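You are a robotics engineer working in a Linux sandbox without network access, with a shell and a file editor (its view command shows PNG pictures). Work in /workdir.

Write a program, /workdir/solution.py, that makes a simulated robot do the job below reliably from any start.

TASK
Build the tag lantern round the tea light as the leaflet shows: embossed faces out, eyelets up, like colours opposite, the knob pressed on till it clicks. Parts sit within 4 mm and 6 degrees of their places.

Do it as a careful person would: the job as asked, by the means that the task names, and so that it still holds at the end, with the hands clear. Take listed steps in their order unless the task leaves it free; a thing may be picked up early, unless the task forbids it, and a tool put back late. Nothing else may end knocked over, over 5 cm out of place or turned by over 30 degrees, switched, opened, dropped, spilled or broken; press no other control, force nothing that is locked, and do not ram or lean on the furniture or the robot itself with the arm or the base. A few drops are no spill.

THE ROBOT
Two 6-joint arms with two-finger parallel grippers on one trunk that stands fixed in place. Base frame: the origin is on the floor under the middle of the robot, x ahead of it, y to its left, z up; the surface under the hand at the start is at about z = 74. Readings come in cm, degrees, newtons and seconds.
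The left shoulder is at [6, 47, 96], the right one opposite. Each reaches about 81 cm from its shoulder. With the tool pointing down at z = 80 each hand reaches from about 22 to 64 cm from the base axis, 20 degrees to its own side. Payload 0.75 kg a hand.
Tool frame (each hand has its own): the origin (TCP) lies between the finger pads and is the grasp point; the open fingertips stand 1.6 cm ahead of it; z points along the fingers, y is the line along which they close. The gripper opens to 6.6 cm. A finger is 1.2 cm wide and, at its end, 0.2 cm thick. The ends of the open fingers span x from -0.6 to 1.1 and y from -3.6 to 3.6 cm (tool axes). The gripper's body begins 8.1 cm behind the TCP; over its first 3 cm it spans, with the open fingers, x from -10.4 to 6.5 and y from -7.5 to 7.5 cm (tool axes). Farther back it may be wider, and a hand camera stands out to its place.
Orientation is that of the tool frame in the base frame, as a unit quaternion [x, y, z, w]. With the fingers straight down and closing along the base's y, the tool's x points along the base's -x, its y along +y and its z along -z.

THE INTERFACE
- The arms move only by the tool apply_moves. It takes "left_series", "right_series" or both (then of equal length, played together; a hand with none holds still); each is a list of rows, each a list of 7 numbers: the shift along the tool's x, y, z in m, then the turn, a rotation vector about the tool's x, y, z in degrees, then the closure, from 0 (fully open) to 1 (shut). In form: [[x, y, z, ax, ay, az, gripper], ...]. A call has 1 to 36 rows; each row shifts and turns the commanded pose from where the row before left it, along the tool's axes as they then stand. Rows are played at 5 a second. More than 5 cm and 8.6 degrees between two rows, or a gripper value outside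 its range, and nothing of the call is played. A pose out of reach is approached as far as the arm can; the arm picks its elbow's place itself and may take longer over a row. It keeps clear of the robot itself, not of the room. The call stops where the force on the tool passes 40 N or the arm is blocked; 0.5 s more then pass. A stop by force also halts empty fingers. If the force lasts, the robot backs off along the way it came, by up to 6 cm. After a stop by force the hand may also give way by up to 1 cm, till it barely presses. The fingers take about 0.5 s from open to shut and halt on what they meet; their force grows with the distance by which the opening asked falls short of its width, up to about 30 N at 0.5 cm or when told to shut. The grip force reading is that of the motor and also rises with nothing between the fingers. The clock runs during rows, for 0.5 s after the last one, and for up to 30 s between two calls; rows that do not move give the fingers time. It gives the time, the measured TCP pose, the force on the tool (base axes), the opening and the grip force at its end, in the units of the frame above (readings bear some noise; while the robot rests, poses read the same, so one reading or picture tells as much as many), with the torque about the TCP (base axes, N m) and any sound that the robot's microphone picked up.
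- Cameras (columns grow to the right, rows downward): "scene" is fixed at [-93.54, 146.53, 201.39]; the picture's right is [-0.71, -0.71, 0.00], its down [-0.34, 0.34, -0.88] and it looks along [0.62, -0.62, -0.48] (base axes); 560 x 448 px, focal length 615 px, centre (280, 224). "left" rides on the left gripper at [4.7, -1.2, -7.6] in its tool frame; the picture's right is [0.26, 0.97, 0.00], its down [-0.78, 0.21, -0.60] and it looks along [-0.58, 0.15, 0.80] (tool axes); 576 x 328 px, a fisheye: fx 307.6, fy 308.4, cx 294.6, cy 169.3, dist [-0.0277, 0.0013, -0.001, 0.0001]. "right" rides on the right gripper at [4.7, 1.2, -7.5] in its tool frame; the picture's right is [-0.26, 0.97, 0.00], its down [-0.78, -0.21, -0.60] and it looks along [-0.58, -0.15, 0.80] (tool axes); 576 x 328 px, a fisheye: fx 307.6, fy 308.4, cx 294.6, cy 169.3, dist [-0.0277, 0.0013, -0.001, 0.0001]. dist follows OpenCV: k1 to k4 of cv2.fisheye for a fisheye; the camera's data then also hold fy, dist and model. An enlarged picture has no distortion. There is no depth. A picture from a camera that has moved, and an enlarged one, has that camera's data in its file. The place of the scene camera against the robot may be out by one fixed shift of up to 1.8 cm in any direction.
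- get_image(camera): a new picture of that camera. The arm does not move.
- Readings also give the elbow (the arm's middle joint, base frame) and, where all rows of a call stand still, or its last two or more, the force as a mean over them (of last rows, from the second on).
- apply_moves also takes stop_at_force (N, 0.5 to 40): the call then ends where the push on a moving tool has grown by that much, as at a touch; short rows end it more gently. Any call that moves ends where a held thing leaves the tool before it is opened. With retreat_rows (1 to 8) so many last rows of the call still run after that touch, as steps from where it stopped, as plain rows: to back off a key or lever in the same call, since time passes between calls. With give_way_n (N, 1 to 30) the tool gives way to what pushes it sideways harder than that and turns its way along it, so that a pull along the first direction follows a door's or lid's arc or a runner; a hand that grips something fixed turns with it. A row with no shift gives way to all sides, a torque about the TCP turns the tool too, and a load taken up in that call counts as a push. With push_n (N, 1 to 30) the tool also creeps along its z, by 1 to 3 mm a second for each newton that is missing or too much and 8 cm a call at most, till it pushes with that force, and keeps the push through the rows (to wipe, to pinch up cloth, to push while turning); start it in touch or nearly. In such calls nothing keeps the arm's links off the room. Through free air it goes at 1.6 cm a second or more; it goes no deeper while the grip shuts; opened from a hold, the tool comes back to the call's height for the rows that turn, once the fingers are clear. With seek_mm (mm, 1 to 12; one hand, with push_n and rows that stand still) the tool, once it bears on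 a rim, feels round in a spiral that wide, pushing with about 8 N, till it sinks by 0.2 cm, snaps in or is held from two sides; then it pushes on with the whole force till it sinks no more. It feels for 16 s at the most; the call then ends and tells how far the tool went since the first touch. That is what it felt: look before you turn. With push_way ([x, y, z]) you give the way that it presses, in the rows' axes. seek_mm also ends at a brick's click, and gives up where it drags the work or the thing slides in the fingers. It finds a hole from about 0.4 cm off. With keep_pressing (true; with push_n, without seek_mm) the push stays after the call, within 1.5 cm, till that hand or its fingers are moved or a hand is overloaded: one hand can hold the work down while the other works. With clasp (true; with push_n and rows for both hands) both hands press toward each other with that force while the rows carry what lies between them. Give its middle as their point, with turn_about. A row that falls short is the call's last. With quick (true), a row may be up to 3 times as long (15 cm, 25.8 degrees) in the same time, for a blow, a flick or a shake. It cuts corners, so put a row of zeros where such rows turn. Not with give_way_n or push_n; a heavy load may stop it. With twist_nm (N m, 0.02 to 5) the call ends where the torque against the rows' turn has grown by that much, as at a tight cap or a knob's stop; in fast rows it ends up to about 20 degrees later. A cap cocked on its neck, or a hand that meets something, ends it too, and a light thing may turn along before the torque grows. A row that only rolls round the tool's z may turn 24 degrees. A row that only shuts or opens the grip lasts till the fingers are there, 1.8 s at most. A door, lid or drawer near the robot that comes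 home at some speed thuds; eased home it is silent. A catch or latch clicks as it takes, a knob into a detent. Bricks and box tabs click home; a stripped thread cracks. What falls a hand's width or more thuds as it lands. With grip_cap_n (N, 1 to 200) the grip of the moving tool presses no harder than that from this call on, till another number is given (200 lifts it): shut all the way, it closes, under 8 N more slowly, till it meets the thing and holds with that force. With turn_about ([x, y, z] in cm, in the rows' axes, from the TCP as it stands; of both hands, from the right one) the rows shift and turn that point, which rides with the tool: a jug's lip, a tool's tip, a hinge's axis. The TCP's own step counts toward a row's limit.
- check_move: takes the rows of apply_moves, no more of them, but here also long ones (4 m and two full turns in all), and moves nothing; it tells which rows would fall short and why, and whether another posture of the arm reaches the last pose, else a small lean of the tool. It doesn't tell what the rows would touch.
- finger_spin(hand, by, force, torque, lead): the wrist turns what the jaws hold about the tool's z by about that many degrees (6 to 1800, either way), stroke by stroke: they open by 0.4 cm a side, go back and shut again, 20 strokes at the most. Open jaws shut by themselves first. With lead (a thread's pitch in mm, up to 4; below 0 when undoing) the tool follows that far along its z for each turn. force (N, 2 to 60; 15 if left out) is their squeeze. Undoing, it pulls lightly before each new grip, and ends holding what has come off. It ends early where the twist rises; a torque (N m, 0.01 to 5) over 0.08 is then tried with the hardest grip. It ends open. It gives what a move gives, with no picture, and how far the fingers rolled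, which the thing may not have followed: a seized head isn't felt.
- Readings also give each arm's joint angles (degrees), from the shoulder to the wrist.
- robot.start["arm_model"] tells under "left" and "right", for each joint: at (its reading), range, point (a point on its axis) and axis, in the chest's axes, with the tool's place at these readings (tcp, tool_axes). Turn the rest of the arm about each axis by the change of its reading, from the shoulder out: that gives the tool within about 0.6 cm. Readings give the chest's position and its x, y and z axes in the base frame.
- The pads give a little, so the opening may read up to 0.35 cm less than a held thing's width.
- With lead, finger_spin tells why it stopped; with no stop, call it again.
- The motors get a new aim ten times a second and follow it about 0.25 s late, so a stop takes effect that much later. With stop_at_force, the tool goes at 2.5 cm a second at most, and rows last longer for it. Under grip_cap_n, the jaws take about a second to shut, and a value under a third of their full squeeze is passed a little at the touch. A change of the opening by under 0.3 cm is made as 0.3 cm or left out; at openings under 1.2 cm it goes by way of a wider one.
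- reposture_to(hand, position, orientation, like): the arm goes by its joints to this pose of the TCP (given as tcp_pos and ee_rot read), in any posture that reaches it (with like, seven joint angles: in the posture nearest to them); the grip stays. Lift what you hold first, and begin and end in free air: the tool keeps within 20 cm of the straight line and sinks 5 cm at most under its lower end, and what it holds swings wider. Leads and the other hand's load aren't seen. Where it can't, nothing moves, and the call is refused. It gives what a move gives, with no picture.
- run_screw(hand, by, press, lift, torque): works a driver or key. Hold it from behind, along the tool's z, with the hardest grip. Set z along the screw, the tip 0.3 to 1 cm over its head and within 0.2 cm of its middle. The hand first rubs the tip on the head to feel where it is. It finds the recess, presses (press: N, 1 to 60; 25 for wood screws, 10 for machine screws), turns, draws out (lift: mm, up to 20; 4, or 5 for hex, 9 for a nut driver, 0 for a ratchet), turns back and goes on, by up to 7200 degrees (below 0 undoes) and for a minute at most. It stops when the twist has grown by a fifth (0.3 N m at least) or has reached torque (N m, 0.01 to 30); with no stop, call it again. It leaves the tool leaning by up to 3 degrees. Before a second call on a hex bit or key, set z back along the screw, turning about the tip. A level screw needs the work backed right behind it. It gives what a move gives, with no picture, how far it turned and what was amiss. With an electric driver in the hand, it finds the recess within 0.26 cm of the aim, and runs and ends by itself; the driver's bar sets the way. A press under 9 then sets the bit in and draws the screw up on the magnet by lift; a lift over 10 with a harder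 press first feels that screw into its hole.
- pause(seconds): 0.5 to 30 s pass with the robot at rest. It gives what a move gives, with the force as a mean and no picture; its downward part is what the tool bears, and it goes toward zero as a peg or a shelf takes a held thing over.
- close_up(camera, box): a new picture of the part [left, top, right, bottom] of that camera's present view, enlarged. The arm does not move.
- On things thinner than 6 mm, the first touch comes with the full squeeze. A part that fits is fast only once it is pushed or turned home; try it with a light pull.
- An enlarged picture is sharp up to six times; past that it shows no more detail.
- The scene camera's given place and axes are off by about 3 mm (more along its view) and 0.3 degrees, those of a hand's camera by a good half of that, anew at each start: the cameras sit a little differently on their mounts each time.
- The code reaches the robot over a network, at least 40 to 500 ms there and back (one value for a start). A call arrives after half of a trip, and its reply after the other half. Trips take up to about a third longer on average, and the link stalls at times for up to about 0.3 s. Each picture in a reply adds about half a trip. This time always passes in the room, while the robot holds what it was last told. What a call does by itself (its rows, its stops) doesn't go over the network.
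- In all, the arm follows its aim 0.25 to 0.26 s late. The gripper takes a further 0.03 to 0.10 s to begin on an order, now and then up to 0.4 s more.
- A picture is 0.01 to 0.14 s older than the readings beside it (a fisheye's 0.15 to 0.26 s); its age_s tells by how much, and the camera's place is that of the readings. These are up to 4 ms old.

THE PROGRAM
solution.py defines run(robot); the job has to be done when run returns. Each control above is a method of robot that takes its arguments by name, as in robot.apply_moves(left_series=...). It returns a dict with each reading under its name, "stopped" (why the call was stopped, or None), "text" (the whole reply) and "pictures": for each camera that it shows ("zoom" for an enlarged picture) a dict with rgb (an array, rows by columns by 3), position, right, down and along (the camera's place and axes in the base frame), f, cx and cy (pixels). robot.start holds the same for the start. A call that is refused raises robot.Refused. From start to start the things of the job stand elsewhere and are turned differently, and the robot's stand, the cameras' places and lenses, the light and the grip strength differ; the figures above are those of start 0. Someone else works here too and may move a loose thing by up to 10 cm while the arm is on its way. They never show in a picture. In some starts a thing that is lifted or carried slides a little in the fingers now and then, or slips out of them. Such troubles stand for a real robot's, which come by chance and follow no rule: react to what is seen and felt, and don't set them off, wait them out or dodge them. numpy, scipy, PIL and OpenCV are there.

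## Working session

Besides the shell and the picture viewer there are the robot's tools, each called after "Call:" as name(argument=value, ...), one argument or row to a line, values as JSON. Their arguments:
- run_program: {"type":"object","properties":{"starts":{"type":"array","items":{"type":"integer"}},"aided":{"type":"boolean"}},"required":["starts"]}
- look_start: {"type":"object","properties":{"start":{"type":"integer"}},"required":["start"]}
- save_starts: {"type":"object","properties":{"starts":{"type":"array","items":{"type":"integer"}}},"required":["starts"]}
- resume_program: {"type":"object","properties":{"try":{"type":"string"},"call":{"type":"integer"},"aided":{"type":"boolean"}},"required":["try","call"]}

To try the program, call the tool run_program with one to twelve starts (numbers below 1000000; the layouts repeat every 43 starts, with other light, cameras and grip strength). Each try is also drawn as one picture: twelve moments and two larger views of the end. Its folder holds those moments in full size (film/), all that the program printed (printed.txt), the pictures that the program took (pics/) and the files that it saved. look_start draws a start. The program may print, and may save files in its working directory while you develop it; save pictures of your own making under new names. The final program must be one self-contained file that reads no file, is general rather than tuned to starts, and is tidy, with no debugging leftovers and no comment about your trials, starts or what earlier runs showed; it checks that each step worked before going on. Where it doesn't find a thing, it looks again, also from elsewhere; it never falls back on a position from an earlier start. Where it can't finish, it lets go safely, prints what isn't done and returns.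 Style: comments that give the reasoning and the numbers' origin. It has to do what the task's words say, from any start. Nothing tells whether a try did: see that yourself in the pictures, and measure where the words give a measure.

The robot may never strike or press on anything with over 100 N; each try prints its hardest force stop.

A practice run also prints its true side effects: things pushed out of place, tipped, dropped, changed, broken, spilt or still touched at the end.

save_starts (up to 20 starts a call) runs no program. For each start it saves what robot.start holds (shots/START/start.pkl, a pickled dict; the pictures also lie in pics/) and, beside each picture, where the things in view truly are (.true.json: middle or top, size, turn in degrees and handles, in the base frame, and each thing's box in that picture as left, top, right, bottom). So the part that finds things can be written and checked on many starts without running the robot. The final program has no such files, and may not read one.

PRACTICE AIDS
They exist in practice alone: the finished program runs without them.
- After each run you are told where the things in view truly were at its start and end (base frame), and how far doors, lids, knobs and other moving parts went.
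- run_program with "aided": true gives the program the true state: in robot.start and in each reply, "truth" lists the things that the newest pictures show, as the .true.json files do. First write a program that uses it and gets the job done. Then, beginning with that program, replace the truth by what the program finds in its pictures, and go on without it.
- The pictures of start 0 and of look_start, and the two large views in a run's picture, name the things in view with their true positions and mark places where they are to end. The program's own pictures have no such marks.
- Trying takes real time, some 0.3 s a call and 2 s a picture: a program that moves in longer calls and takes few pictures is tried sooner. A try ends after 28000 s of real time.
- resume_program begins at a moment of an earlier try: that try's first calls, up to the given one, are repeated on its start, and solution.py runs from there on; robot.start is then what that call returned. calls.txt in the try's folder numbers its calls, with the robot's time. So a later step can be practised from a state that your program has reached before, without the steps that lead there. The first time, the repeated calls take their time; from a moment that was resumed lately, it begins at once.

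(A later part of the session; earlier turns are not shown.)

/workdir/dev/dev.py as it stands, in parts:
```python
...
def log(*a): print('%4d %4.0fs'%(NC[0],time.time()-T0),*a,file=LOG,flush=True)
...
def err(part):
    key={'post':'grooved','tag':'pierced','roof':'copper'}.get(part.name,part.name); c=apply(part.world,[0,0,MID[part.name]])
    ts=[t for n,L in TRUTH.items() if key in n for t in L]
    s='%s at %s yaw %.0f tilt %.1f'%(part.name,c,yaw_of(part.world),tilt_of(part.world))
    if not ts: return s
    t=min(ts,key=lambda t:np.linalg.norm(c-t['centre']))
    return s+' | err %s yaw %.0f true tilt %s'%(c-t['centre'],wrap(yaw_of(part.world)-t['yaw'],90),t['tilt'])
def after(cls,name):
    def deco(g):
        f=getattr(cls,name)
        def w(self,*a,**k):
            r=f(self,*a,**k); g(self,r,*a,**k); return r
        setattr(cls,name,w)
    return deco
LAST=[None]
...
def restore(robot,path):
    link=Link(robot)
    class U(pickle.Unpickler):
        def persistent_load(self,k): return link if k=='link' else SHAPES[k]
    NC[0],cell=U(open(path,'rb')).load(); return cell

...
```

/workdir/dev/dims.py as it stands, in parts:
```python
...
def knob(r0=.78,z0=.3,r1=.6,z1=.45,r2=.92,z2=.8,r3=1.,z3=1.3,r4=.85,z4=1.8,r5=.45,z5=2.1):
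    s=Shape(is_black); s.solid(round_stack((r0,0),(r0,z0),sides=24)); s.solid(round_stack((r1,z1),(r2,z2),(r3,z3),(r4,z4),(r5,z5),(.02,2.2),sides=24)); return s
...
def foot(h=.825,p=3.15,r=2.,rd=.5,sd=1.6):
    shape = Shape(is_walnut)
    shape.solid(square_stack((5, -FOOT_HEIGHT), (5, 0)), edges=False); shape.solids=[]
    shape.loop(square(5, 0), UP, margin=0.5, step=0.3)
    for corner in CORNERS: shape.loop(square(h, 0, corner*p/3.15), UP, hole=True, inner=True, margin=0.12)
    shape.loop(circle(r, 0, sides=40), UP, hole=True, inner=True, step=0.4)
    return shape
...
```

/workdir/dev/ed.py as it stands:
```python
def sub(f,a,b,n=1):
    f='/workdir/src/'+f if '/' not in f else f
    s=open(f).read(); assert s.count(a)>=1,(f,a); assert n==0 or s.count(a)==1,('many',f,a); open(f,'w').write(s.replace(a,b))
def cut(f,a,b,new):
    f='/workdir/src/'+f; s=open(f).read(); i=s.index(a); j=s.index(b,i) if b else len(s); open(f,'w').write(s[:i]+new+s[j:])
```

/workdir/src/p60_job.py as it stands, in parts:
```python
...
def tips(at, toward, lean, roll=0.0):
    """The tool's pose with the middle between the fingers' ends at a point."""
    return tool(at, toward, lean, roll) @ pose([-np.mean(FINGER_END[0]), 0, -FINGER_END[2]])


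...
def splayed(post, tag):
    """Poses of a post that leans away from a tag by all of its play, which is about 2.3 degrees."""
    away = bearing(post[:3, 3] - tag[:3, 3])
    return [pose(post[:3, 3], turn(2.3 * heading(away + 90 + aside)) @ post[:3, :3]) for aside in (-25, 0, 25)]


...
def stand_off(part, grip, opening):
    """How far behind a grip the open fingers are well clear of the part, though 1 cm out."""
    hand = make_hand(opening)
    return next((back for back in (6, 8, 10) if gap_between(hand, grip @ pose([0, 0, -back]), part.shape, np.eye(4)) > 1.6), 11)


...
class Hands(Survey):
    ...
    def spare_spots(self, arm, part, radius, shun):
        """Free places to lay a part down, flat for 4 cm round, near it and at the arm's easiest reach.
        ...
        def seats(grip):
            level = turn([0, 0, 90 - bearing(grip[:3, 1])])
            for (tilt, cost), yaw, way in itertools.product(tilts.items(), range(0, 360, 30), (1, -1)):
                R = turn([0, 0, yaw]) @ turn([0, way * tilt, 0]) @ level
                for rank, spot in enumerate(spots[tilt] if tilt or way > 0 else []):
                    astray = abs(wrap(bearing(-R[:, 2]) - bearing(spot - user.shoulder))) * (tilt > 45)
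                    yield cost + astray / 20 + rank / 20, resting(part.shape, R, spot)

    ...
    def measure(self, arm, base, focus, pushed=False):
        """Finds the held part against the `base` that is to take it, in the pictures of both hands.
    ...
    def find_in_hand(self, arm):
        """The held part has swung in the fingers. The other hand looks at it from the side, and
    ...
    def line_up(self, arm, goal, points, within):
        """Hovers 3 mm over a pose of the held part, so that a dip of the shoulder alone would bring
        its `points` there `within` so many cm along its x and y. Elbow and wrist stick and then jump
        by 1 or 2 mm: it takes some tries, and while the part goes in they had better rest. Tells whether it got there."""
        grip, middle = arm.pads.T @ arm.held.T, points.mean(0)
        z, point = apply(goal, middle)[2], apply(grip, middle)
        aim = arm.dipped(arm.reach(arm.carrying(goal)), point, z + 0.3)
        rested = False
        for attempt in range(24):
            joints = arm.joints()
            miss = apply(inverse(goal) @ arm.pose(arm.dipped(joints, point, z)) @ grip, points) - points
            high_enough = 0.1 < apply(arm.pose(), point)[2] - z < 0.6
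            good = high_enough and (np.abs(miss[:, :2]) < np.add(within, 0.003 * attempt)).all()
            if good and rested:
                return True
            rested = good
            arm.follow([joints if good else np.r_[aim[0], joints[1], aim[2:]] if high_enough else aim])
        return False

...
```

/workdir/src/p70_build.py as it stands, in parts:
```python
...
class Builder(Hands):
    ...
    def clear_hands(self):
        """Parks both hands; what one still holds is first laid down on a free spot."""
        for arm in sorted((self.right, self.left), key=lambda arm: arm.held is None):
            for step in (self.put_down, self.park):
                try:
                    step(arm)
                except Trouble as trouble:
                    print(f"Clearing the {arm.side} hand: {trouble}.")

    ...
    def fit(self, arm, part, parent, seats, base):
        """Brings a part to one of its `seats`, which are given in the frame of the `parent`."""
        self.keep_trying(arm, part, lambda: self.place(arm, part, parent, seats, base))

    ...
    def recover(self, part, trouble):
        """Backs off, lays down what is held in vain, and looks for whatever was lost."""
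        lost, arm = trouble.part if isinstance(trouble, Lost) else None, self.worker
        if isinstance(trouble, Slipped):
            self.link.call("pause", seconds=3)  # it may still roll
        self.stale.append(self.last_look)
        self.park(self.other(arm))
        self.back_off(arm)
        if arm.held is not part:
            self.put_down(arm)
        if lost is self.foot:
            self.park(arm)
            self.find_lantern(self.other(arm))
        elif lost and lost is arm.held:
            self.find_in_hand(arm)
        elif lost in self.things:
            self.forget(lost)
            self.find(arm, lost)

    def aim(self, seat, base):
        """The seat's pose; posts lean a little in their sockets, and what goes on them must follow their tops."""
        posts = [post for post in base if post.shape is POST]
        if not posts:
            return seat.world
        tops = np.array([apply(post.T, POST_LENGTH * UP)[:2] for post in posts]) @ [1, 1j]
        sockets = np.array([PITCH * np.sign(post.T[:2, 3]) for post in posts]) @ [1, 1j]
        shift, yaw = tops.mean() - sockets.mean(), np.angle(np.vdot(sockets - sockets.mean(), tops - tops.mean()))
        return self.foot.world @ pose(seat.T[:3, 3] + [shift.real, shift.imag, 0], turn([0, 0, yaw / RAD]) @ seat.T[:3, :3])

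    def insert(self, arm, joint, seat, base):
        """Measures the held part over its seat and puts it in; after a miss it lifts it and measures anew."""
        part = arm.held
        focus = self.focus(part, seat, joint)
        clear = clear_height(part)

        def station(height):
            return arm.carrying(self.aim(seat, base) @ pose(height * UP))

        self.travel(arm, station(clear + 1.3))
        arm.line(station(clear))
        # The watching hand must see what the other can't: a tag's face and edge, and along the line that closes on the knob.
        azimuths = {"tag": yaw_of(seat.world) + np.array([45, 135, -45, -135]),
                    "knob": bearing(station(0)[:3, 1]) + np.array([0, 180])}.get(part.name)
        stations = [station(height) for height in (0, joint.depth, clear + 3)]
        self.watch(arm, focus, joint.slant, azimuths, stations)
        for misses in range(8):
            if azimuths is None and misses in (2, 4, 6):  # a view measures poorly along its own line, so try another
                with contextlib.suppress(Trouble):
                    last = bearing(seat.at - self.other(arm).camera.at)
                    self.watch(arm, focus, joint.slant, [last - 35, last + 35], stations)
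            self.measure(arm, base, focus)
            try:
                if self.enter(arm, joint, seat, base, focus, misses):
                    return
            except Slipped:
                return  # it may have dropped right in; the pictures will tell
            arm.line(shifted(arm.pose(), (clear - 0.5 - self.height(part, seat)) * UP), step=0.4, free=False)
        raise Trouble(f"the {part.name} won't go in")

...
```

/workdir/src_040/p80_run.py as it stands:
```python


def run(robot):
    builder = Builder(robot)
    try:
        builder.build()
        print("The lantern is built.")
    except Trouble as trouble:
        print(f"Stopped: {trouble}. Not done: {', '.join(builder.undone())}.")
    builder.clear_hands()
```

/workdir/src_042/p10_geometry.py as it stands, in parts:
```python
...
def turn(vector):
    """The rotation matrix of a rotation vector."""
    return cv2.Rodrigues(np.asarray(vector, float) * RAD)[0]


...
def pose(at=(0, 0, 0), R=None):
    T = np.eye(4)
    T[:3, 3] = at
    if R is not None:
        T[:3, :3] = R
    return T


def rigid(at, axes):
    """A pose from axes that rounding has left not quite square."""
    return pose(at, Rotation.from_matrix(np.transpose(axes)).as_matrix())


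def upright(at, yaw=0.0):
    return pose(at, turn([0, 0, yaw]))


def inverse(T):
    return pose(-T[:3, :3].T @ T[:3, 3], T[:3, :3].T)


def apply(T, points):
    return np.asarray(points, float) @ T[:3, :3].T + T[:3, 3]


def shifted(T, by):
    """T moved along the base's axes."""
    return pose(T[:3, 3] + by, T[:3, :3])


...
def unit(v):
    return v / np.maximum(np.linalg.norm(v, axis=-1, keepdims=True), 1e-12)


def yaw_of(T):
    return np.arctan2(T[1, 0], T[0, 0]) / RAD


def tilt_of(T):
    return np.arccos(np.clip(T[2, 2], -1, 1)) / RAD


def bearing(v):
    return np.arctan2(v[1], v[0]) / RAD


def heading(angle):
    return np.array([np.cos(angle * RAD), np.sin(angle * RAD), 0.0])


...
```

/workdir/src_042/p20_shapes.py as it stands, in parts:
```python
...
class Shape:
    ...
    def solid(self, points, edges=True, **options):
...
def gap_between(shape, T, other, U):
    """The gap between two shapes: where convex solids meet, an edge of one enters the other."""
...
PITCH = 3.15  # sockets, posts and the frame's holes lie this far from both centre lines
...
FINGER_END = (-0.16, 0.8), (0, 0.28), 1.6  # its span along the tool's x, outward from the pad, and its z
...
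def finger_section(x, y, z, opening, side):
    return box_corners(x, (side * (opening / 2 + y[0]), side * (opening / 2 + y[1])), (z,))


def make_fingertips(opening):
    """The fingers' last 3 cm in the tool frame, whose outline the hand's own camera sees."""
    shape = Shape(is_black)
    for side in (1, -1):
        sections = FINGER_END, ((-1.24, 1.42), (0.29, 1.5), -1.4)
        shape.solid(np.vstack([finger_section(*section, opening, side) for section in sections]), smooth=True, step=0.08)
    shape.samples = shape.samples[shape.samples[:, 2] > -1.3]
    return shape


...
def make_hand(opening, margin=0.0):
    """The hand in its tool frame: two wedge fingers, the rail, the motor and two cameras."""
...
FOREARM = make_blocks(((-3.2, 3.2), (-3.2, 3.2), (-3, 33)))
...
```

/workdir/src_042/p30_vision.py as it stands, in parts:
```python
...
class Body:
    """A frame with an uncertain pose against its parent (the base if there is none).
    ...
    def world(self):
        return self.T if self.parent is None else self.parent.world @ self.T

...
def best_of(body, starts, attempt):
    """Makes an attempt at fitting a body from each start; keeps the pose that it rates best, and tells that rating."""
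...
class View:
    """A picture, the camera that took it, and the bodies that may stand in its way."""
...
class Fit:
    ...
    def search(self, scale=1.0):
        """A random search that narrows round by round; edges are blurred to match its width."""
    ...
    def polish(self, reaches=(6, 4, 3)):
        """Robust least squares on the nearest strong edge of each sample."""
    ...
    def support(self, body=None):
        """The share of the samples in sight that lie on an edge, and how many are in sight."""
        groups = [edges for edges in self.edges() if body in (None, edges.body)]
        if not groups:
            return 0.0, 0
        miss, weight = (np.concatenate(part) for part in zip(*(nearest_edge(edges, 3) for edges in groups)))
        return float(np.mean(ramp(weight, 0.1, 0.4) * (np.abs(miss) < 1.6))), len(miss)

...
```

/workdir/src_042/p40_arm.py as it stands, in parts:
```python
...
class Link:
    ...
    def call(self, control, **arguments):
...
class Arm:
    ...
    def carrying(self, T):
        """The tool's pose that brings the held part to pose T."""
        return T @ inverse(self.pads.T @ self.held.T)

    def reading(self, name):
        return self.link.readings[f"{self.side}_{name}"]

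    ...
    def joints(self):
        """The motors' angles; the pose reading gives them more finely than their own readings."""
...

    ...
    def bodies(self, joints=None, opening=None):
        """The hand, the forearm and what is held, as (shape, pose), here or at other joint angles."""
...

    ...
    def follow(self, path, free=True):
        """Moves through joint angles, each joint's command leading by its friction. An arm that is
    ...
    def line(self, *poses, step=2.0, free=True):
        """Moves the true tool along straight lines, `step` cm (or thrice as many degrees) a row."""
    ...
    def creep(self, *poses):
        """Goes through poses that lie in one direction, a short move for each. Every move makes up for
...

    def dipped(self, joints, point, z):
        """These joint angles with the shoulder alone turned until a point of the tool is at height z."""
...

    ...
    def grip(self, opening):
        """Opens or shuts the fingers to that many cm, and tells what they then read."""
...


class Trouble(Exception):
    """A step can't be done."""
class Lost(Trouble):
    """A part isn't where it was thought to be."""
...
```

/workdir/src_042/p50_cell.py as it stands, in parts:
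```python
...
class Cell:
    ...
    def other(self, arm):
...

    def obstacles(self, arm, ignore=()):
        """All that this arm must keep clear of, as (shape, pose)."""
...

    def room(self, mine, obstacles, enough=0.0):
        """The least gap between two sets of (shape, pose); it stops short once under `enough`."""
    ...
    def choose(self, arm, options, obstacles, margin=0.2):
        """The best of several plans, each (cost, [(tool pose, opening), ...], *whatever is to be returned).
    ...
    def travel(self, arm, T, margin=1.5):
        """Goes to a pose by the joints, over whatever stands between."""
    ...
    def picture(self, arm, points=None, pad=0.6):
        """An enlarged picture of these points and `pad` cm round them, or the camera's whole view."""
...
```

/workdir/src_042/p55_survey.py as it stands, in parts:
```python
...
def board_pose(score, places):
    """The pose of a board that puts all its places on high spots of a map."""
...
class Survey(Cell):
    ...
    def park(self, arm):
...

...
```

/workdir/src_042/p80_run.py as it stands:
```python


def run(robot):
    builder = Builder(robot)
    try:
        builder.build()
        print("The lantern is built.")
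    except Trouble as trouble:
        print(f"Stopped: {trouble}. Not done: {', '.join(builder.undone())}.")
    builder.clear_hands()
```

View /workdir/j.png

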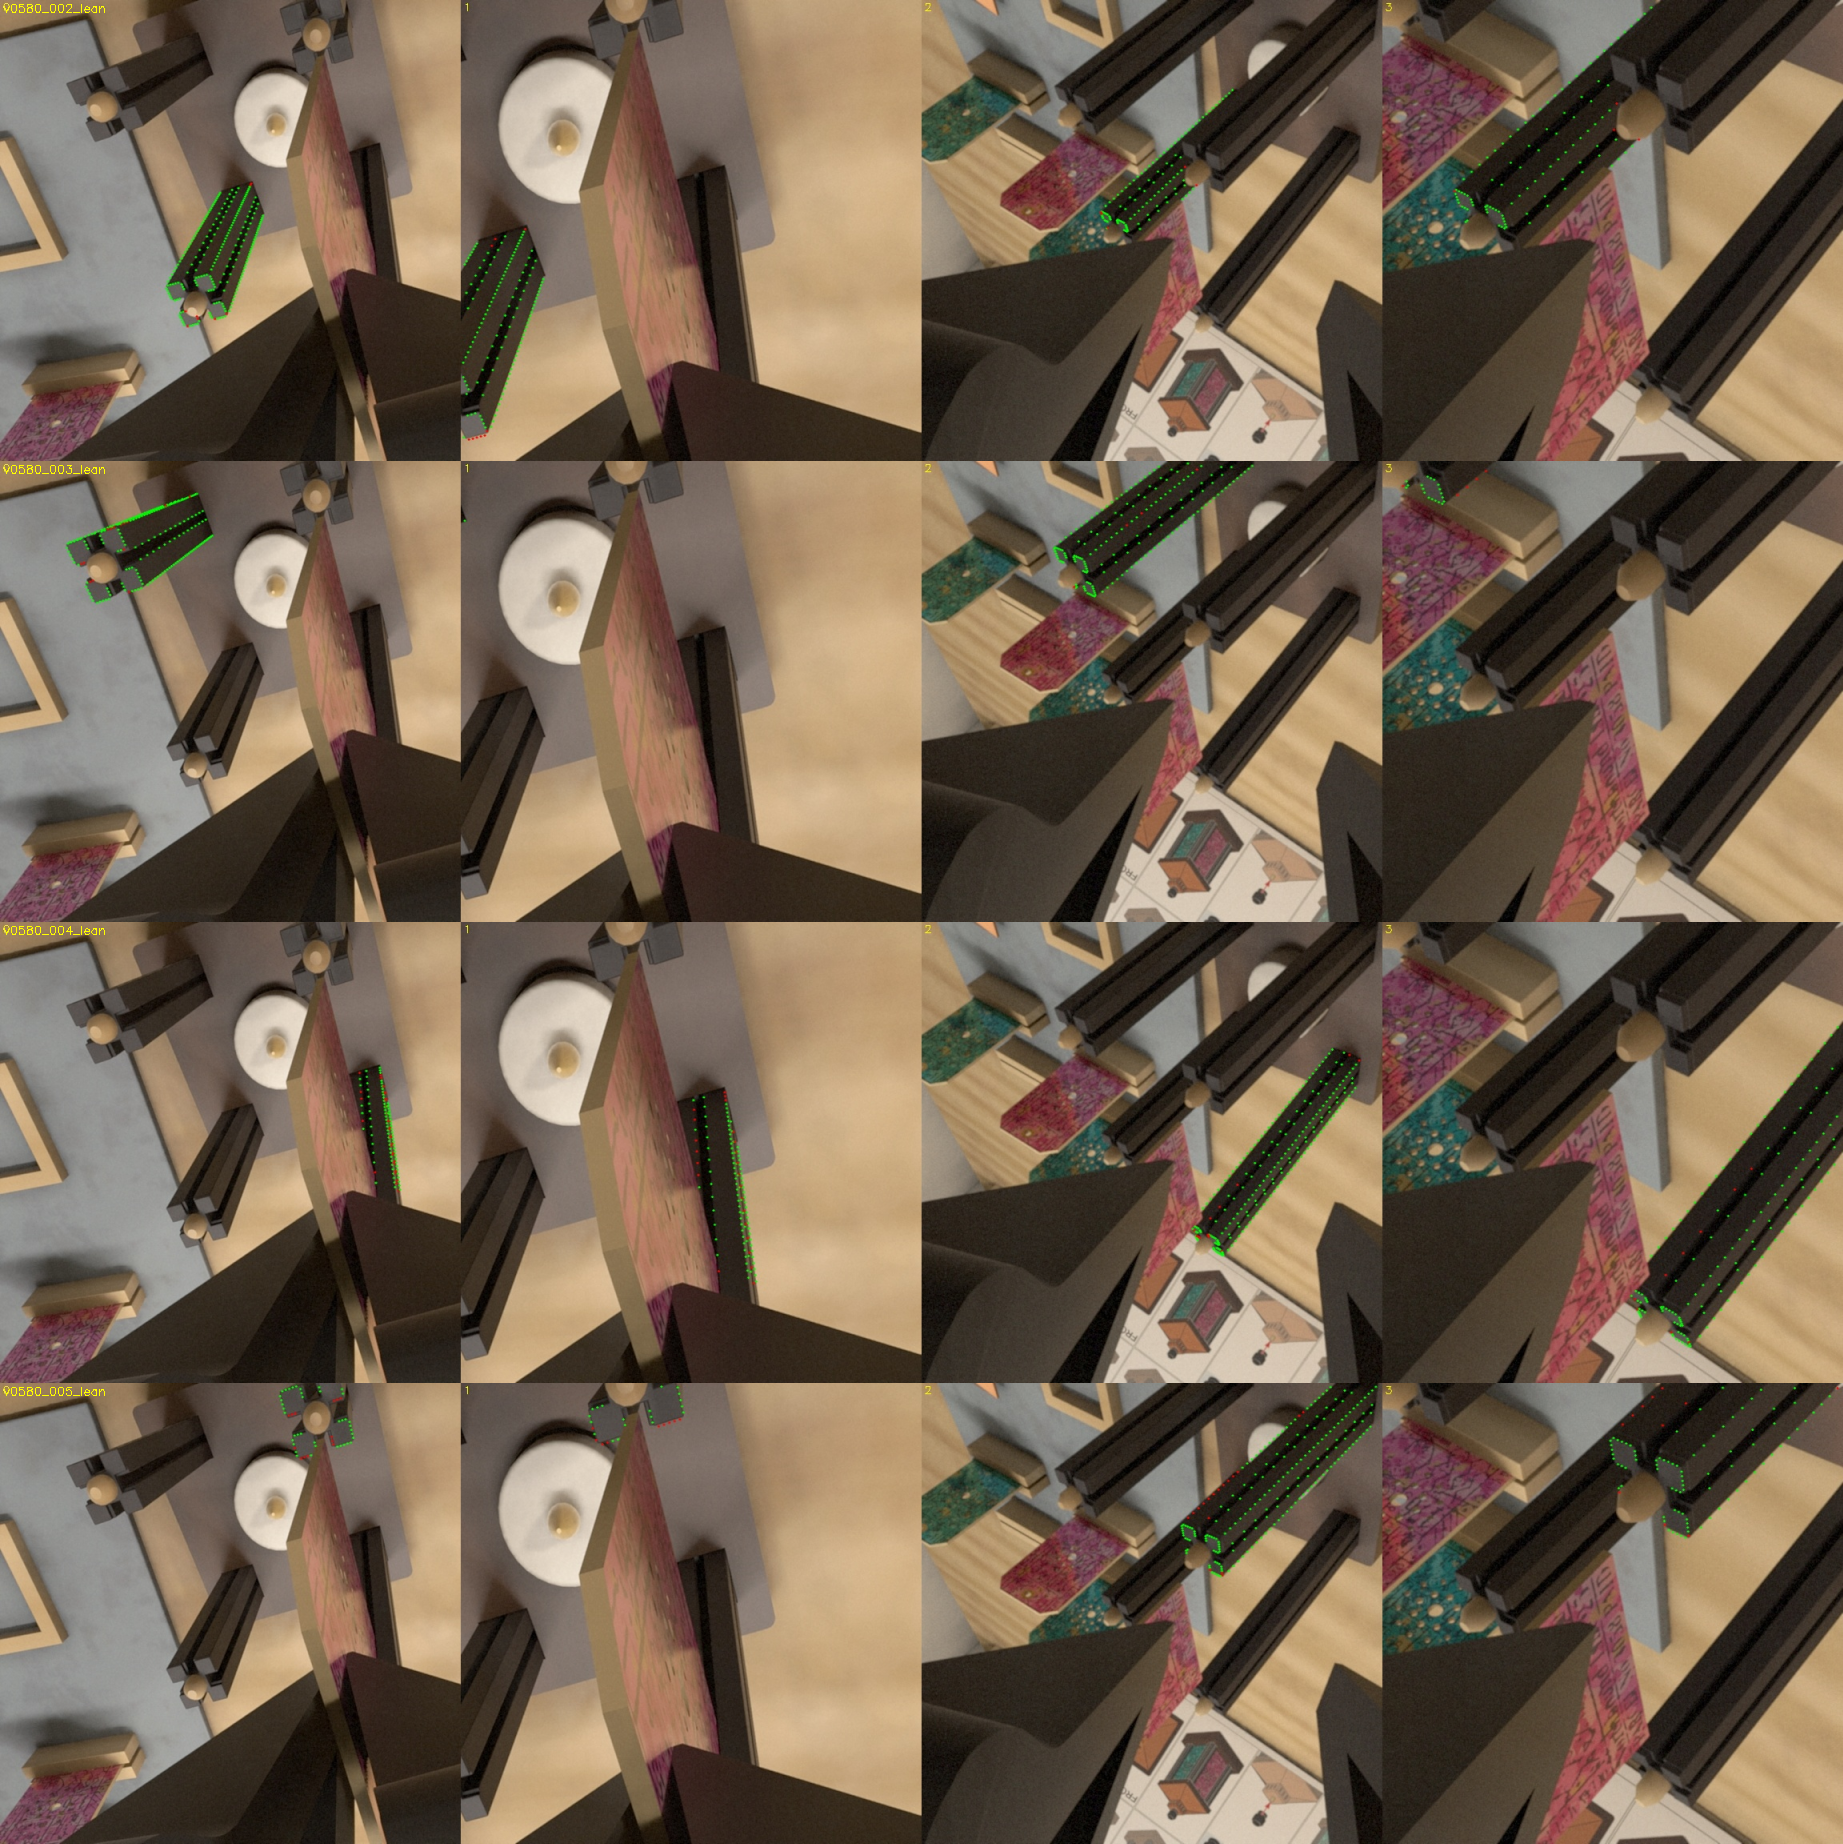

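```bash
cd /workdir/dev; python - <<'E'
from ed import *
sub('p70_build.py','''        elif lost and lost is arm.held:
            self.find_in_hand(arm)
''','''        elif lost in self.posts and lost in self.built:
            self.park(arm)
            self.right_post(self.other(arm), lost)
        elif lost and lost is arm.held:
            self.find_in_hand(arm)
''')
sub('p70_build.py','''    def aim(self, seat, base):
''','''    def check_post(self, post, views):
        """A tag that is drawn out may drag a post up by 1 cm, where it leans by some 8 degrees and sticks."""
        def merit():
            return Fit(views, [post], [post]).search().polish().merit(50, 100)

        seat, play = self.seats[post], post.doubt
        if Fit(views, [post], [post]).support()[0] < 0.6:
            post.doubt = np.array([0.05, 0.05, 0.4, 1.5, 1.5, 1])
            starts = [pose(seat[:3, 3] + 0.8 * UP, turn(5 * heading(way)) @ seat[:3, :3]) for way in range(0, 360, 45)]
            share, post.doubt = best_of(post, starts, merit), play
            if share > 0.6 and post.T[2, 3] > seat[2, 3] + 0.4:
                raise Lost(post, "sticks aslant in its socket")
            post.T = seat

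    def right_post(self, arm, post):
        """The shut fingertips stroke it upright, so that it drops back; they stop 1.5 mm short of where it belongs."""
        seat, leaning = self.foot.world @ self.seats[post], POST_LENGTH * post.world[:3, 2] * [1, 1, 0]
        strokes = []
        for toward, lean in itertools.product(range(0, 360, 30), (0, 15, 30)):
            end = tips(apply(seat, (POST_LENGTH - 0.6) * UP), toward, lean)
            while gap_between(make_hand(0), end, POST, seat) < 0.15:
                end = shifted(end, 0.05 * heading(bearing(leaning)))
            start = shifted(end, leaning + 2 * unit(leaning))
            strokes.append((lean / 30, [(start, 0), (end, 0)], start, end))
        stroke, opening = self.choose(arm, strokes, self.obstacles(arm, [post])), arm.reading("opening")
        if stroke is None:
            raise Trouble("the leaning post is out of reach")
        arm.grip(0)
        self.travel(arm, stroke[0])
        arm.line(*stroke[::-1], step=0.3, free=False)
        post.T = self.seats[post]
        self.park(arm)
        arm.grip(opening)

    def aim(self, seat, base):
''')
sub('p70_build.py','''            self.measure(arm, base, focus)
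            try:
''','''            views = self.measure(arm, base, focus).views
            for post in self.posts if base[0].shape is POST else ():
                self.check_post(post, views)
            try:
''')
E
cat >> dev.py <<'E'
@after(Builder,'right_post')
def _(self,r,arm,post): log('righted',arm.side,err(post))
_cp=Builder.check_post
def check_post(self,post,views):
    s=Fit(views,[post],[post]).support(); last=LAST[0]
    try: _cp(self,post,views)
    finally:
        if s[0]<.6: log('  check post',np.array(s),(post.T-self.seats[post])[:3,3],round(tilt_of(post.T),1))
Builder.check_post=check_post
E
python -c "import dev" && rm -f log.txt moves.txt
cat > /workdir/solution.py <<'E'
import sys; sys.path.insert(0,'/workdir/dev')
from dev import *
def run(robot):
    try:
        c=restore(robot,'/workdir/runs/042_start260/cp_rec576.pkl')
        tag=c.right.held
        c.fit(c.right,tag,c.foot,[upright(PITCH*heading(s),s) for s in (0,90,180,270)],c.posts)
    except Exception: log(traceback.format_exc())
E
```

```text
(no output)
```

Call:
resume_program(
  try="042_start260",
  call=576,
  aided=true,
)

```text
start 260: the program ran to its end; ended at 1059 s after 66 calls; force stops 0; side effects: none; picture: runs/044_start260/film.png
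truly, at the start (base frame, cm): lantern foot middle [51.3, 2.6, 75.1], turned -148.0 degrees; battery tea light middle [39.8, 12.5, 76.3], turned 160.0 degrees; grooved post middle [53.5, 35.5, 81.5], turned -90.0 degrees; grooved post middle [53.5, 29.5, 81.5], turned -90.0 degrees; grooved post middle [53.5, 23.5, 81.5], turned -90.0 degrees; grooved post middle [53.5, 17.5, 81.5], turned -90.0 degrees; pink pierced tag middle [48.7, -20.9, 80.2], turned -85.0 degrees; teal pierced tag middle [49.7, -31.8, 80.2], turned -85.0 degrees; pink pierced tag middle [55.7, -31.3, 80.2], turned -85.0 degrees; teal pierced tag middle [54.7, -20.4, 80.2], turned -85.0 degrees; lantern top frame middle [46.8, 29.5, 75.8], turned -88.0 degrees; copper roof middle [34.1, -16.1, 77.5], turned -107.0 degrees; roof knob middle [44.0, -43.1, 75.1], turned 13.0 degrees; lantern tag board middle [45.2, -26.7, 75.5], turned -85.0 degrees
truly, at the end (base frame, cm): lantern foot middle [35.5, -6.8, 75.1], turned -170.0 degrees; battery tea light middle [35.5, -6.9, 77.5], turned 168.0 degrees; grooved post middle [31.8, -4.3, 81.3], turned -170.0 degrees; grooved post middle [38.0, -3.1, 81.3], turned -170.0 degrees; grooved post middle [33.0, -10.5, 81.3], turned -170.0 degrees; grooved post middle [39.2, -9.4, 81.3], turned -170.0 degrees; pink pierced tag middle [48.6, -20.9, 80.2], turned -85.0 degrees; teal pierced tag middle [49.6, -31.9, 80.2], turned -85.0 degrees; pink pierced tag middle [32.4, -7.4, 81.6], turned -80.0 degrees; teal pierced tag middle [54.6, -20.4, 80.2], turned -85.0 degrees; lantern top frame middle [46.8, 29.6, 75.8], turned -88.0 degrees; copper roof middle [39.4, -35.0, 77.4], turned 179.0 degrees; lantern tag board middle [45.1, -26.7, 75.5], turned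 -85.0 degrees; lantern post board middle [44.9, 26.6, 75.1], turned -90.0 degrees; lantern leaflet middle [78.9, -1.5, 87.3], turned -91.0 degrees
tag: the post sticks aslant in its socket; trying again
```

```bash
cd /workdir; cat runs/044_start260/log.txt | cut -c1-300 | grep -v "side 0"
```

```text
 576    1s plan right tag pick lean 1 toward -146 x [-0.98 -0.2   0.01] seat lean 0 toward -159 x [-0.98 -0.21  0.  ] [34.92 -4.03 76.2 ] tilt 0 q [56. 35. 52.  1. 93. 40.] [56. 38. 70.  0. 71. 39.]
 584   12s   check post [  0.34 644.  ] [-0.02  0.    1.06] 8.4
 584   12s !! RECOVER tag Lost('the post sticks aslant in its socket') ['keep_trying:234', '<lambda>:222', 'place:259', 'insert:371', 'check_post:163', 'check_post:315']
 584   12s == checkpoint rec584
 584   12s    support [  0.85 740.  ]
 586   15s   touchy line miss [-0.01 -0.03 -0.05  0.    0.   -0.05] F [-6.2, -9.5, -3.9]
 590   22s   touchy line miss [ 0.12  0.41 -0.09  0.34  0.3   0.22] F [-8.9, 10.1, -1.4]
 592   25s righted left post at [37.88 -3.18 81.3 ] yaw 101 tilt 0.0 | err [-0.12 -0.08  0.  ] yaw 1 true tilt 0
 592   25s plan right tag pick lean 1 toward 45 x [-0.94 -0.34 -0.02] seat lean 0 toward -41 x [ 0.18 -0.98  0.  ] [32.27 -7.43 76.2 ] tilt 0 q [ 15. -20. 112.   1.  86.  -9.] [ 57.  30.  84.   0.  65. -48.]
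 602   36s   touchy line miss [-0.06  0.11  0.17  0.39 -0.14 -0.04] F [-0.2, 0.9, 1.3]
 620   47s   lined up [[-0.0, 0.1], [0.0, 0.1]] rel [-0.04 -0.03  0.32] [-0.2  0.2 -0.1]
 621   48s   dipped rel [-0.09 -0.01 -0.6 ] [ 0.3 -0.2 -0.1] F [-0.1, 0.4, 1.3]
 626   55s   touchy line miss [-0.    0.1  -0.14 -0.26  0.15 -0.04] F [5.1, 7.8, 0.6]
 627   56s   touchy line miss [ 0.01  0.07  0.11  0.18 -0.03  0.13] F [3.3, 7.0, 1.5]
 628   56s   touchy line miss [ 0.   -0.    0.12  0.13 -0.28 -0.11] F [0.6, 1.3, 2.2]
 629   57s   touchy line miss [ 0.   -0.02  0.17  0.04 -0.21 -0.1 ] F [-1.3, 1.1, 2.7]
 630   58s   touchy line miss [-0.18  0.08 -0.08  0.14  0.3   0.01] F [-1.9, -1.5, 0.4]
 631   59s   touchy line miss [ 0.19 -0.04  0.13  0.05 -0.2   0.18] F [0.6, 0.2, 1.9]
 636   67s   touchy line miss [ 0.02  0.05  0.16 -0.   -0.25  0.07] F [-0.2, 0.0, 2.2]
 642   73s confirm True [-0.06 -0.22 -0.06] [-1.5 -0.7  0.4] [  0.95 112.  ] tag at [32.53 -6.88 81.54] yaw -169 tilt 1.6 | err [ 0.13  0.52 -0.06] yaw 1 true tilt 90
 642   74s == checkpoint 07
```

```bash
cd /workdir/dev; python - <<'E'
from ed import *
cut('p70_build.py','    def check_post(self, post, views):','    def right_post(','''    def check_post(self, post, views):
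        """A tag that is drawn out may drag a post up by 1 cm, where it leans by some 8 degrees and sticks."""
        if Fit(views, [post], [post]).support()[0] > 0.6:
            return
        seat, play = self.seats[post], post.doubt
        post.doubt = np.array([0.05, 0.05, 0.4, 1.5, 1.5, 1])
        starts = [pose(seat[:3, 3] + 0.8 * UP, turn(5 * heading(way)) @ seat[:3, :3]) for way in range(0, 360, 45)]
        share = best_of(post, starts, lambda: Fit(views, [post], [post]).search().polish().merit(50, 100))
        post.doubt = play
        if share > 0.6 and post.T[2, 3] > seat[2, 3] + 0.4:
            raise Lost(post, "sticks aslant in its socket")
        post.T = seat

''')
sub('p70_build.py','''            for post in self.posts if base[0].shape is POST else ():
                self.check_post(post, views)
''','''            for body in base:
                if body.shape is POST:
                    self.check_post(body, views)
''')
sub('p80_run.py','''    except Trouble as trouble:
''','''    except Exception as trouble:  # whatever it is, the hands must still let go and come clear
''')
E
cat ../src/p*.py | awk 'length>120{print NR": "length": "$0}'
```

```text
232: 122:         rest = np.r_[(b - a) / length, unit(np.array(n1, float)), unit(np.array(n2, float)), smooth, inner, colour, sided]
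414: 121:         shape.solid(np.vstack([finger_section(*section, opening, side) for section in sections]), smooth=True, step=0.08)
424: 127:     sections = FINGER_END, ((-2.8, 2.8), (0.35, 2.2), -4.0), ((-2.8, 2.8), (0.45, 2.7), -5.5), ((-2.1, 2.1), (0.45, 2.7), -8.1)
773: 121:     return outward < 8 and ((joints > [-170, -100, 24, -125, 14, -168]) & (joints < [170, 67, 165, 125, 122, 168])).all()
826: 127:         self.mount = inverse(self.command) @ rigid(picture["position"], [picture[axis] for axis in ("right", "down", "along")])
880: 122:         return [(hand, T), (FOREARM, forearm)] + ([(self.held.shape, T @ self.pads.T @ self.held.T)] if self.held else [])
1110: 123:         ends = [(arm.pose(joints)[:3, 3], self.room(arm.bodies(joints), obstacles, -9) - 0.15) for joints in (first, last)]
1122: 121:                 need = min(margin, *(gap + 0.3 * max(0, np.linalg.norm(mine[0][1][:3, 3] - at) - 5) for at, gap in ends))
1163: 125:         return View(self.link.call("close_up", camera=arm.side, box=box)["pictures"]["zoom"], arm.camera, blockers, arm.gain)
1289: 121:         # Until the parts are known, the hands keep above all that may stand on the table, and off the shelf at its left.
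1380: 121:         fit = least_squares(misfits, np.r_[self.left.offsets, self.right.offsets, self.foot.at[:2], yaw_of(self.foot.T)])
1406: 124:             board = Body(board_pose(sum(maps.values()), places), shape, doubt=(0.7, 0.7, 0.02, 0.05, 0.05, 3), name="board")
1615: 128:     return next((back for back in (6, 8, 10) if gap_between(hand, grip @ pose([0, 0, -back]), part.shape, np.eye(4)) > 1.6), 11)
1687: 127:         rise = next((up for up in range(3, 14) if self.room([(part.shape, shifted(part.world, up * UP))], obstacles) > 0.5), 4)
1730: 124:         spots = {tilt: self.spare_spots(user, part, np.linalg.norm(size if tilt else size[:2]) / 2, shun) for tilt in tilts}
1850: 123:                     starts = [self.seats[body], *splayed(self.seats[body], inverse(self.foot.world) @ held.world) * pushed]
1882: 122:         by 1 or 2 mm: it takes some tries, and while the part goes in they had better rest. Tells whether it got there."""
1902: 123:         arm.follow([arm.dipped(joints, point, arm.held.at[2] - depth * part) for part in (0.25, 0.5, 0.75, 1)], free=False)
2042: 121:                 starts = [upright([*place, believed[2, 3]], yaw_of(believed) + yaw) for yaw in (0, 15, -15, 30, -30, 45)]
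2073: 128:                     self.fit(self.right, tag, self.foot, [upright(PITCH * heading(side), side) for side in allowed], self.posts)
2247: 124:         return self.foot.world @ pose(seat.T[:3, 3] + [shift.real, shift.imag, 0], turn([0, 0, yaw / RAD]) @ seat.T[:3, :3])
2260: 125:         # The watching hand must see what the other can't: a tag's face and edge, and along the line that closes on the knob.
2337: 121:         arm.creep(*[arm.carrying(seat.world @ pose((joint.depth - deep) * UP)) for deep in (1.6, 2.4, 3.3, 4.4, 5.6, 7)])
2358: 127:         wide = {"tag": (0.8, 3.9), "frame": (3.9, 3.9), "roof": (4.0, 4.0), "tea light": (2.2, 2.2)}.get(part.name, (1.4, 1.4))
2381: 122:         return shares[0] > max(0.6, 0.95 * shares[1]) or (np.linalg.norm(miss[:3, 3]) < 0.3 + 0.35 * is_tag and askew < 4)
```

```bash
cd /workdir/dev; python - <<'E'
from ed import *
sub('p20_shapes.py','''        rest = np.r_[(b - a) / length, unit(np.array(n1, float)), unit(np.array(n2, float)), smooth, inner, colour, sided]
''','''        rest = np.r_[(b - a) / length, unit(np.array([n1, n2], float)).ravel(), smooth, inner, colour, sided]
''')
sub('p20_shapes.py','''        sections = FINGER_END, ((-1.24, 1.42), (0.29, 1.5), -1.4)
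        shape.solid(np.vstack([finger_section(*section, opening, side) for section in sections]), smooth=True, step=0.08)
''','''        ends = finger_section(*FINGER_END, opening, side), finger_section((-1.24, 1.42), (0.29, 1.5), -1.4, opening, side)
        shape.solid(np.vstack(ends), smooth=True, step=0.08)
'''.replace('''        ends = finger_section(*FINGER_END, opening, side), finger_section((-1.24, 1.42), (0.29, 1.5), -1.4, opening, side)
        shape.solid(np.vstack(ends), smooth=True, step=0.08)
''','''        root = finger_section((-1.24, 1.42), (0.29, 1.5), -1.4, opening, side)
        shape.solid(np.vstack([finger_section(*FINGER_END, opening, side), root]), smooth=True, step=0.08)
'''))
sub('p20_shapes.py','''    sections = FINGER_END, ((-2.8, 2.8), (0.35, 2.2), -4.0), ((-2.8, 2.8), (0.45, 2.7), -5.5), ((-2.1, 2.1), (0.45, 2.7), -8.1)
''','''    sections = (FINGER_END, ((-2.8, 2.8), (0.35, 2.2), -4.0), ((-2.8, 2.8), (0.45, 2.7), -5.5),
                ((-2.1, 2.1), (0.45, 2.7), -8.1))
''')
sub('p40_arm.py','''    return outward < 8 and ((joints > [-170, -100, 24, -125, 14, -168]) & (joints < [170, 67, 165, 125, 122, 168])).all()
''','''    inside = (joints > [-170, -100, 24, -125, 14, -168]) & (joints < [170, 67, 165, 125, 122, 168])
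    return outward < 8 and inside.all()
''')
sub('p40_arm.py','''        self.mount = inverse(self.command) @ rigid(picture["position"], [picture[axis] for axis in ("right", "down", "along")])
''','''        eye = rigid(picture["position"], [picture[axis] for axis in ("right", "down", "along")])
        self.mount = inverse(self.command) @ eye
''')
sub('p40_arm.py','''        return [(hand, T), (FOREARM, forearm)] + ([(self.held.shape, T @ self.pads.T @ self.held.T)] if self.held else [])
''','''        held = [(self.held.shape, T @ self.pads.T @ self.held.T)] if self.held else []
        return [(hand, T), (FOREARM, forearm)] + held
''')
sub('p50_cell.py','''        ends = [(arm.pose(joints)[:3, 3], self.room(arm.bodies(joints), obstacles, -9) - 0.15) for joints in (first, last)]

        if''','''        ends = [(arm.pose(end)[:3, 3], self.room(arm.bodies(end), obstacles, -9) - 0.15) for end in (first, last)]
        if''')
sub('p50_cell.py','''                need = min(margin, *(gap + 0.3 * max(0, np.linalg.norm(mine[0][1][:3, 3] - at) - 5) for at, gap in ends))
''','''                tcp = mine[0][1][:3, 3]
                need = min(margin, *(gap + 0.3 * max(0, np.linalg.norm(tcp - at) - 5) for at, gap in ends))
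''')
sub('p50_cell.py','''        return View(self.link.call("close_up", camera=arm.side, box=box)["pictures"]["zoom"], arm.camera, blockers, arm.gain)
''','''        picture = self.link.call("close_up", camera=arm.side, box=box)["pictures"]["zoom"]
        return View(picture, arm.camera, blockers, arm.gain)
''')
sub('p55_survey.py','''        # Until the parts are known, the hands keep above all that may stand on the table, and off the shelf at its left.
''','''        # Until the parts are known, the hands keep above all that may stand on the table, and off the shelf.
''')
sub('p55_survey.py','''        fit = least_squares(misfits, np.r_[self.left.offsets, self.right.offsets, self.foot.at[:2], yaw_of(self.foot.T)])
''','''        guess = np.r_[self.left.offsets, self.right.offsets, self.foot.at[:2], yaw_of(self.foot.T)]
        fit = least_squares(misfits, guess)
''')
sub('p55_survey.py','''            board = Body(board_pose(sum(maps.values()), places), shape, doubt=(0.7, 0.7, 0.02, 0.05, 0.05, 3), name="board")
''','''            guess = board_pose(sum(maps.values()), places)
            board = Body(guess, shape, doubt=(0.7, 0.7, 0.02, 0.05, 0.05, 3), name="board")
''')
sub('p60_job.py','''    hand = make_hand(opening)
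    return next((back for back in (6, 8, 10) if gap_between(hand, grip @ pose([0, 0, -back]), part.shape, np.eye(4)) > 1.6), 11)
''','''    for back in (6, 8, 10):
        if gap_between(make_hand(opening), grip @ pose([0, 0, -back]), part.shape, np.eye(4)) > 1.6:
            return back
    return 11
''')
sub('p60_job.py','''        rise = next((up for up in range(3, 14) if self.room([(part.shape, shifted(part.world, up * UP))], obstacles) > 0.5), 4)
        arm.line(shifted(arm.pose(), rise * UP), step=0.8, free=False)
''','''        clear = (up for up in range(3, 14) if self.room([(part.shape, shifted(part.world, up * UP))], obstacles) > 0.5)
        arm.line(shifted(arm.pose(), next(clear, 4) * UP), step=0.8, free=False)
''')
sub('p60_job.py','''        spots = {tilt: self.spare_spots(user, part, np.linalg.norm(size if tilt else size[:2]) / 2, shun) for tilt in tilts}
''','''        spots = {tilt: self.spare_spots(user, part, np.linalg.norm(size if tilt else size[:2]) / 2, shun)
                 for tilt in tilts}
''')
sub('p60_job.py','''                    starts = [self.seats[body], *splayed(self.seats[body], inverse(self.foot.world) @ held.world) * pushed]
''','''                    seat = self.seats[body]
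                    starts = [seat] + (splayed(seat, inverse(self.foot.world) @ held.world) if pushed else [])
''')
sub('p60_job.py','''        """Hovers 3 mm over a pose of the held part, so that a dip of the shoulder alone would bring
        its `points` there `within` so many cm along its x and y. Elbow and wrist stick and then jump
        by 1 or 2 mm: it takes some tries, and while the part goes in they had better rest. Tells whether it got there."""
''','''        """Hovers 3 mm over a pose of the held part; tells whether a dip of the shoulder alone would now
        bring its `points` there `within` so many cm along its x and y. Elbow and wrist stick and then
        jump by 1 or 2 mm: it takes some tries, and while the part goes in they had better rest."""
''')
sub('p60_job.py','''        joints = arm.joints()
        arm.follow([arm.dipped(joints, point, arm.held.at[2] - depth * part) for part in (0.25, 0.5, 0.75, 1)], free=False)
''','''        joints, z = arm.joints(), arm.held.at[2]
        arm.follow([arm.dipped(joints, point, z - depth * part) for part in (0.25, 0.5, 0.75, 1)], free=False)
''')
sub('p70_build.py','''                starts = [upright([*place, believed[2, 3]], yaw_of(believed) + yaw) for yaw in (0, 15, -15, 30, -30, 45)]
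''','''                starts = [upright([*place, believed[2, 3]], yaw_of(believed) + yaw) for yaw in range(-30, 46, 15)]
''')
sub('p70_build.py','''                    self.fit(self.right, tag, self.foot, [upright(PITCH * heading(side), side) for side in allowed], self.posts)
''','''                    seats = [upright(PITCH * heading(side), side) for side in allowed]
                    self.fit(self.right, tag, self.foot, seats, self.posts)
''')
sub('p70_build.py','''        return self.foot.world @ pose(seat.T[:3, 3] + [shift.real, shift.imag, 0], turn([0, 0, yaw / RAD]) @ seat.T[:3, :3])
''','''        R = turn([0, 0, yaw / RAD]) @ seat.T[:3, :3]
        return self.foot.world @ pose(seat.T[:3, 3] + [shift.real, shift.imag, 0], R)
''')
sub('p70_build.py','''        # The watching hand must see what the other can't: a tag's face and edge, and along the line that closes on the knob.
''','''        # The watching hand must see what the other can't: a tag's face and edge, the knob along the closing line.
''')
sub('p70_build.py','''        arm.creep(*[arm.carrying(seat.world @ pose((joint.depth - deep) * UP)) for deep in (1.6, 2.4, 3.3, 4.4, 5.6, 7)])
''','''        heights = joint.depth - np.array([1.6, 2.4, 3.3, 4.4, 5.6, 7])
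        arm.creep(*[arm.carrying(seat.world @ pose(height * UP)) for height in heights])
''')
sub('p70_build.py','''        wide = {"tag": (0.8, 3.9), "frame": (3.9, 3.9), "roof": (4.0, 4.0), "tea light": (2.2, 2.2)}.get(part.name, (1.4, 1.4))
        x, y = (np.linspace(-half, half, int(half) + 2) for half in wide)
''','''        halves = {"tag": (0.8, 3.9), "frame": (3.9, 3.9), "roof": (4.0, 4.0), "tea light": (2.2, 2.2)}
        x, y = (np.linspace(-half, half, int(half) + 2) for half in halves.get(part.name, (1.4, 1.4)))
''')
sub('p70_build.py','''        return shares[0] > max(0.6, 0.95 * shares[1]) or (np.linalg.norm(miss[:3, 3]) < 0.3 + 0.35 * is_tag and askew < 4)
''','''        near = np.linalg.norm(miss[:3, 3]) < 0.3 + 0.35 * is_tag and askew < 4
        return near or shares[0] > max(0.6, 0.95 * shares[1])
''')
E
cat ../src/p*.py | awk 'length>120{print NR": "length": "$0}'; python -c "import dev" && rm -f log.txt moves.txt; python - <<'E'
# the shapes must be unchanged by the re-wrapping
import glob,numpy as np
def load(d):
    g={}; exec(''.join(open(f).read() for f in sorted(glob.glob(d+'/p*.py'))),g); return g
a,b=load('/workdir/src'),load('/workdir/src_042')
for k in ('FOOT','POST','TEA_LIGHT','FRAME','ROOF','PINK_TAG','KNOB'): print(k,np.abs(a[k].samples-b[k].samples).max())
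print(np.abs(a['make_fingertips'](6.5).samples-b['make_fingertips'](6.5).samples).max(),np.abs(a['make_hand'](3.).dots-b['make_hand'](3.).dots).max())
E
cp /workdir/dev/full.py /workdir/solution.py
```

```text
FOOT 0.0
POST 0.0
TEA_LIGHT 0.0
FRAME 0.0
ROOF 0.0
PINK_TAG 0.0
KNOB 0.0
0.0 0.0
```

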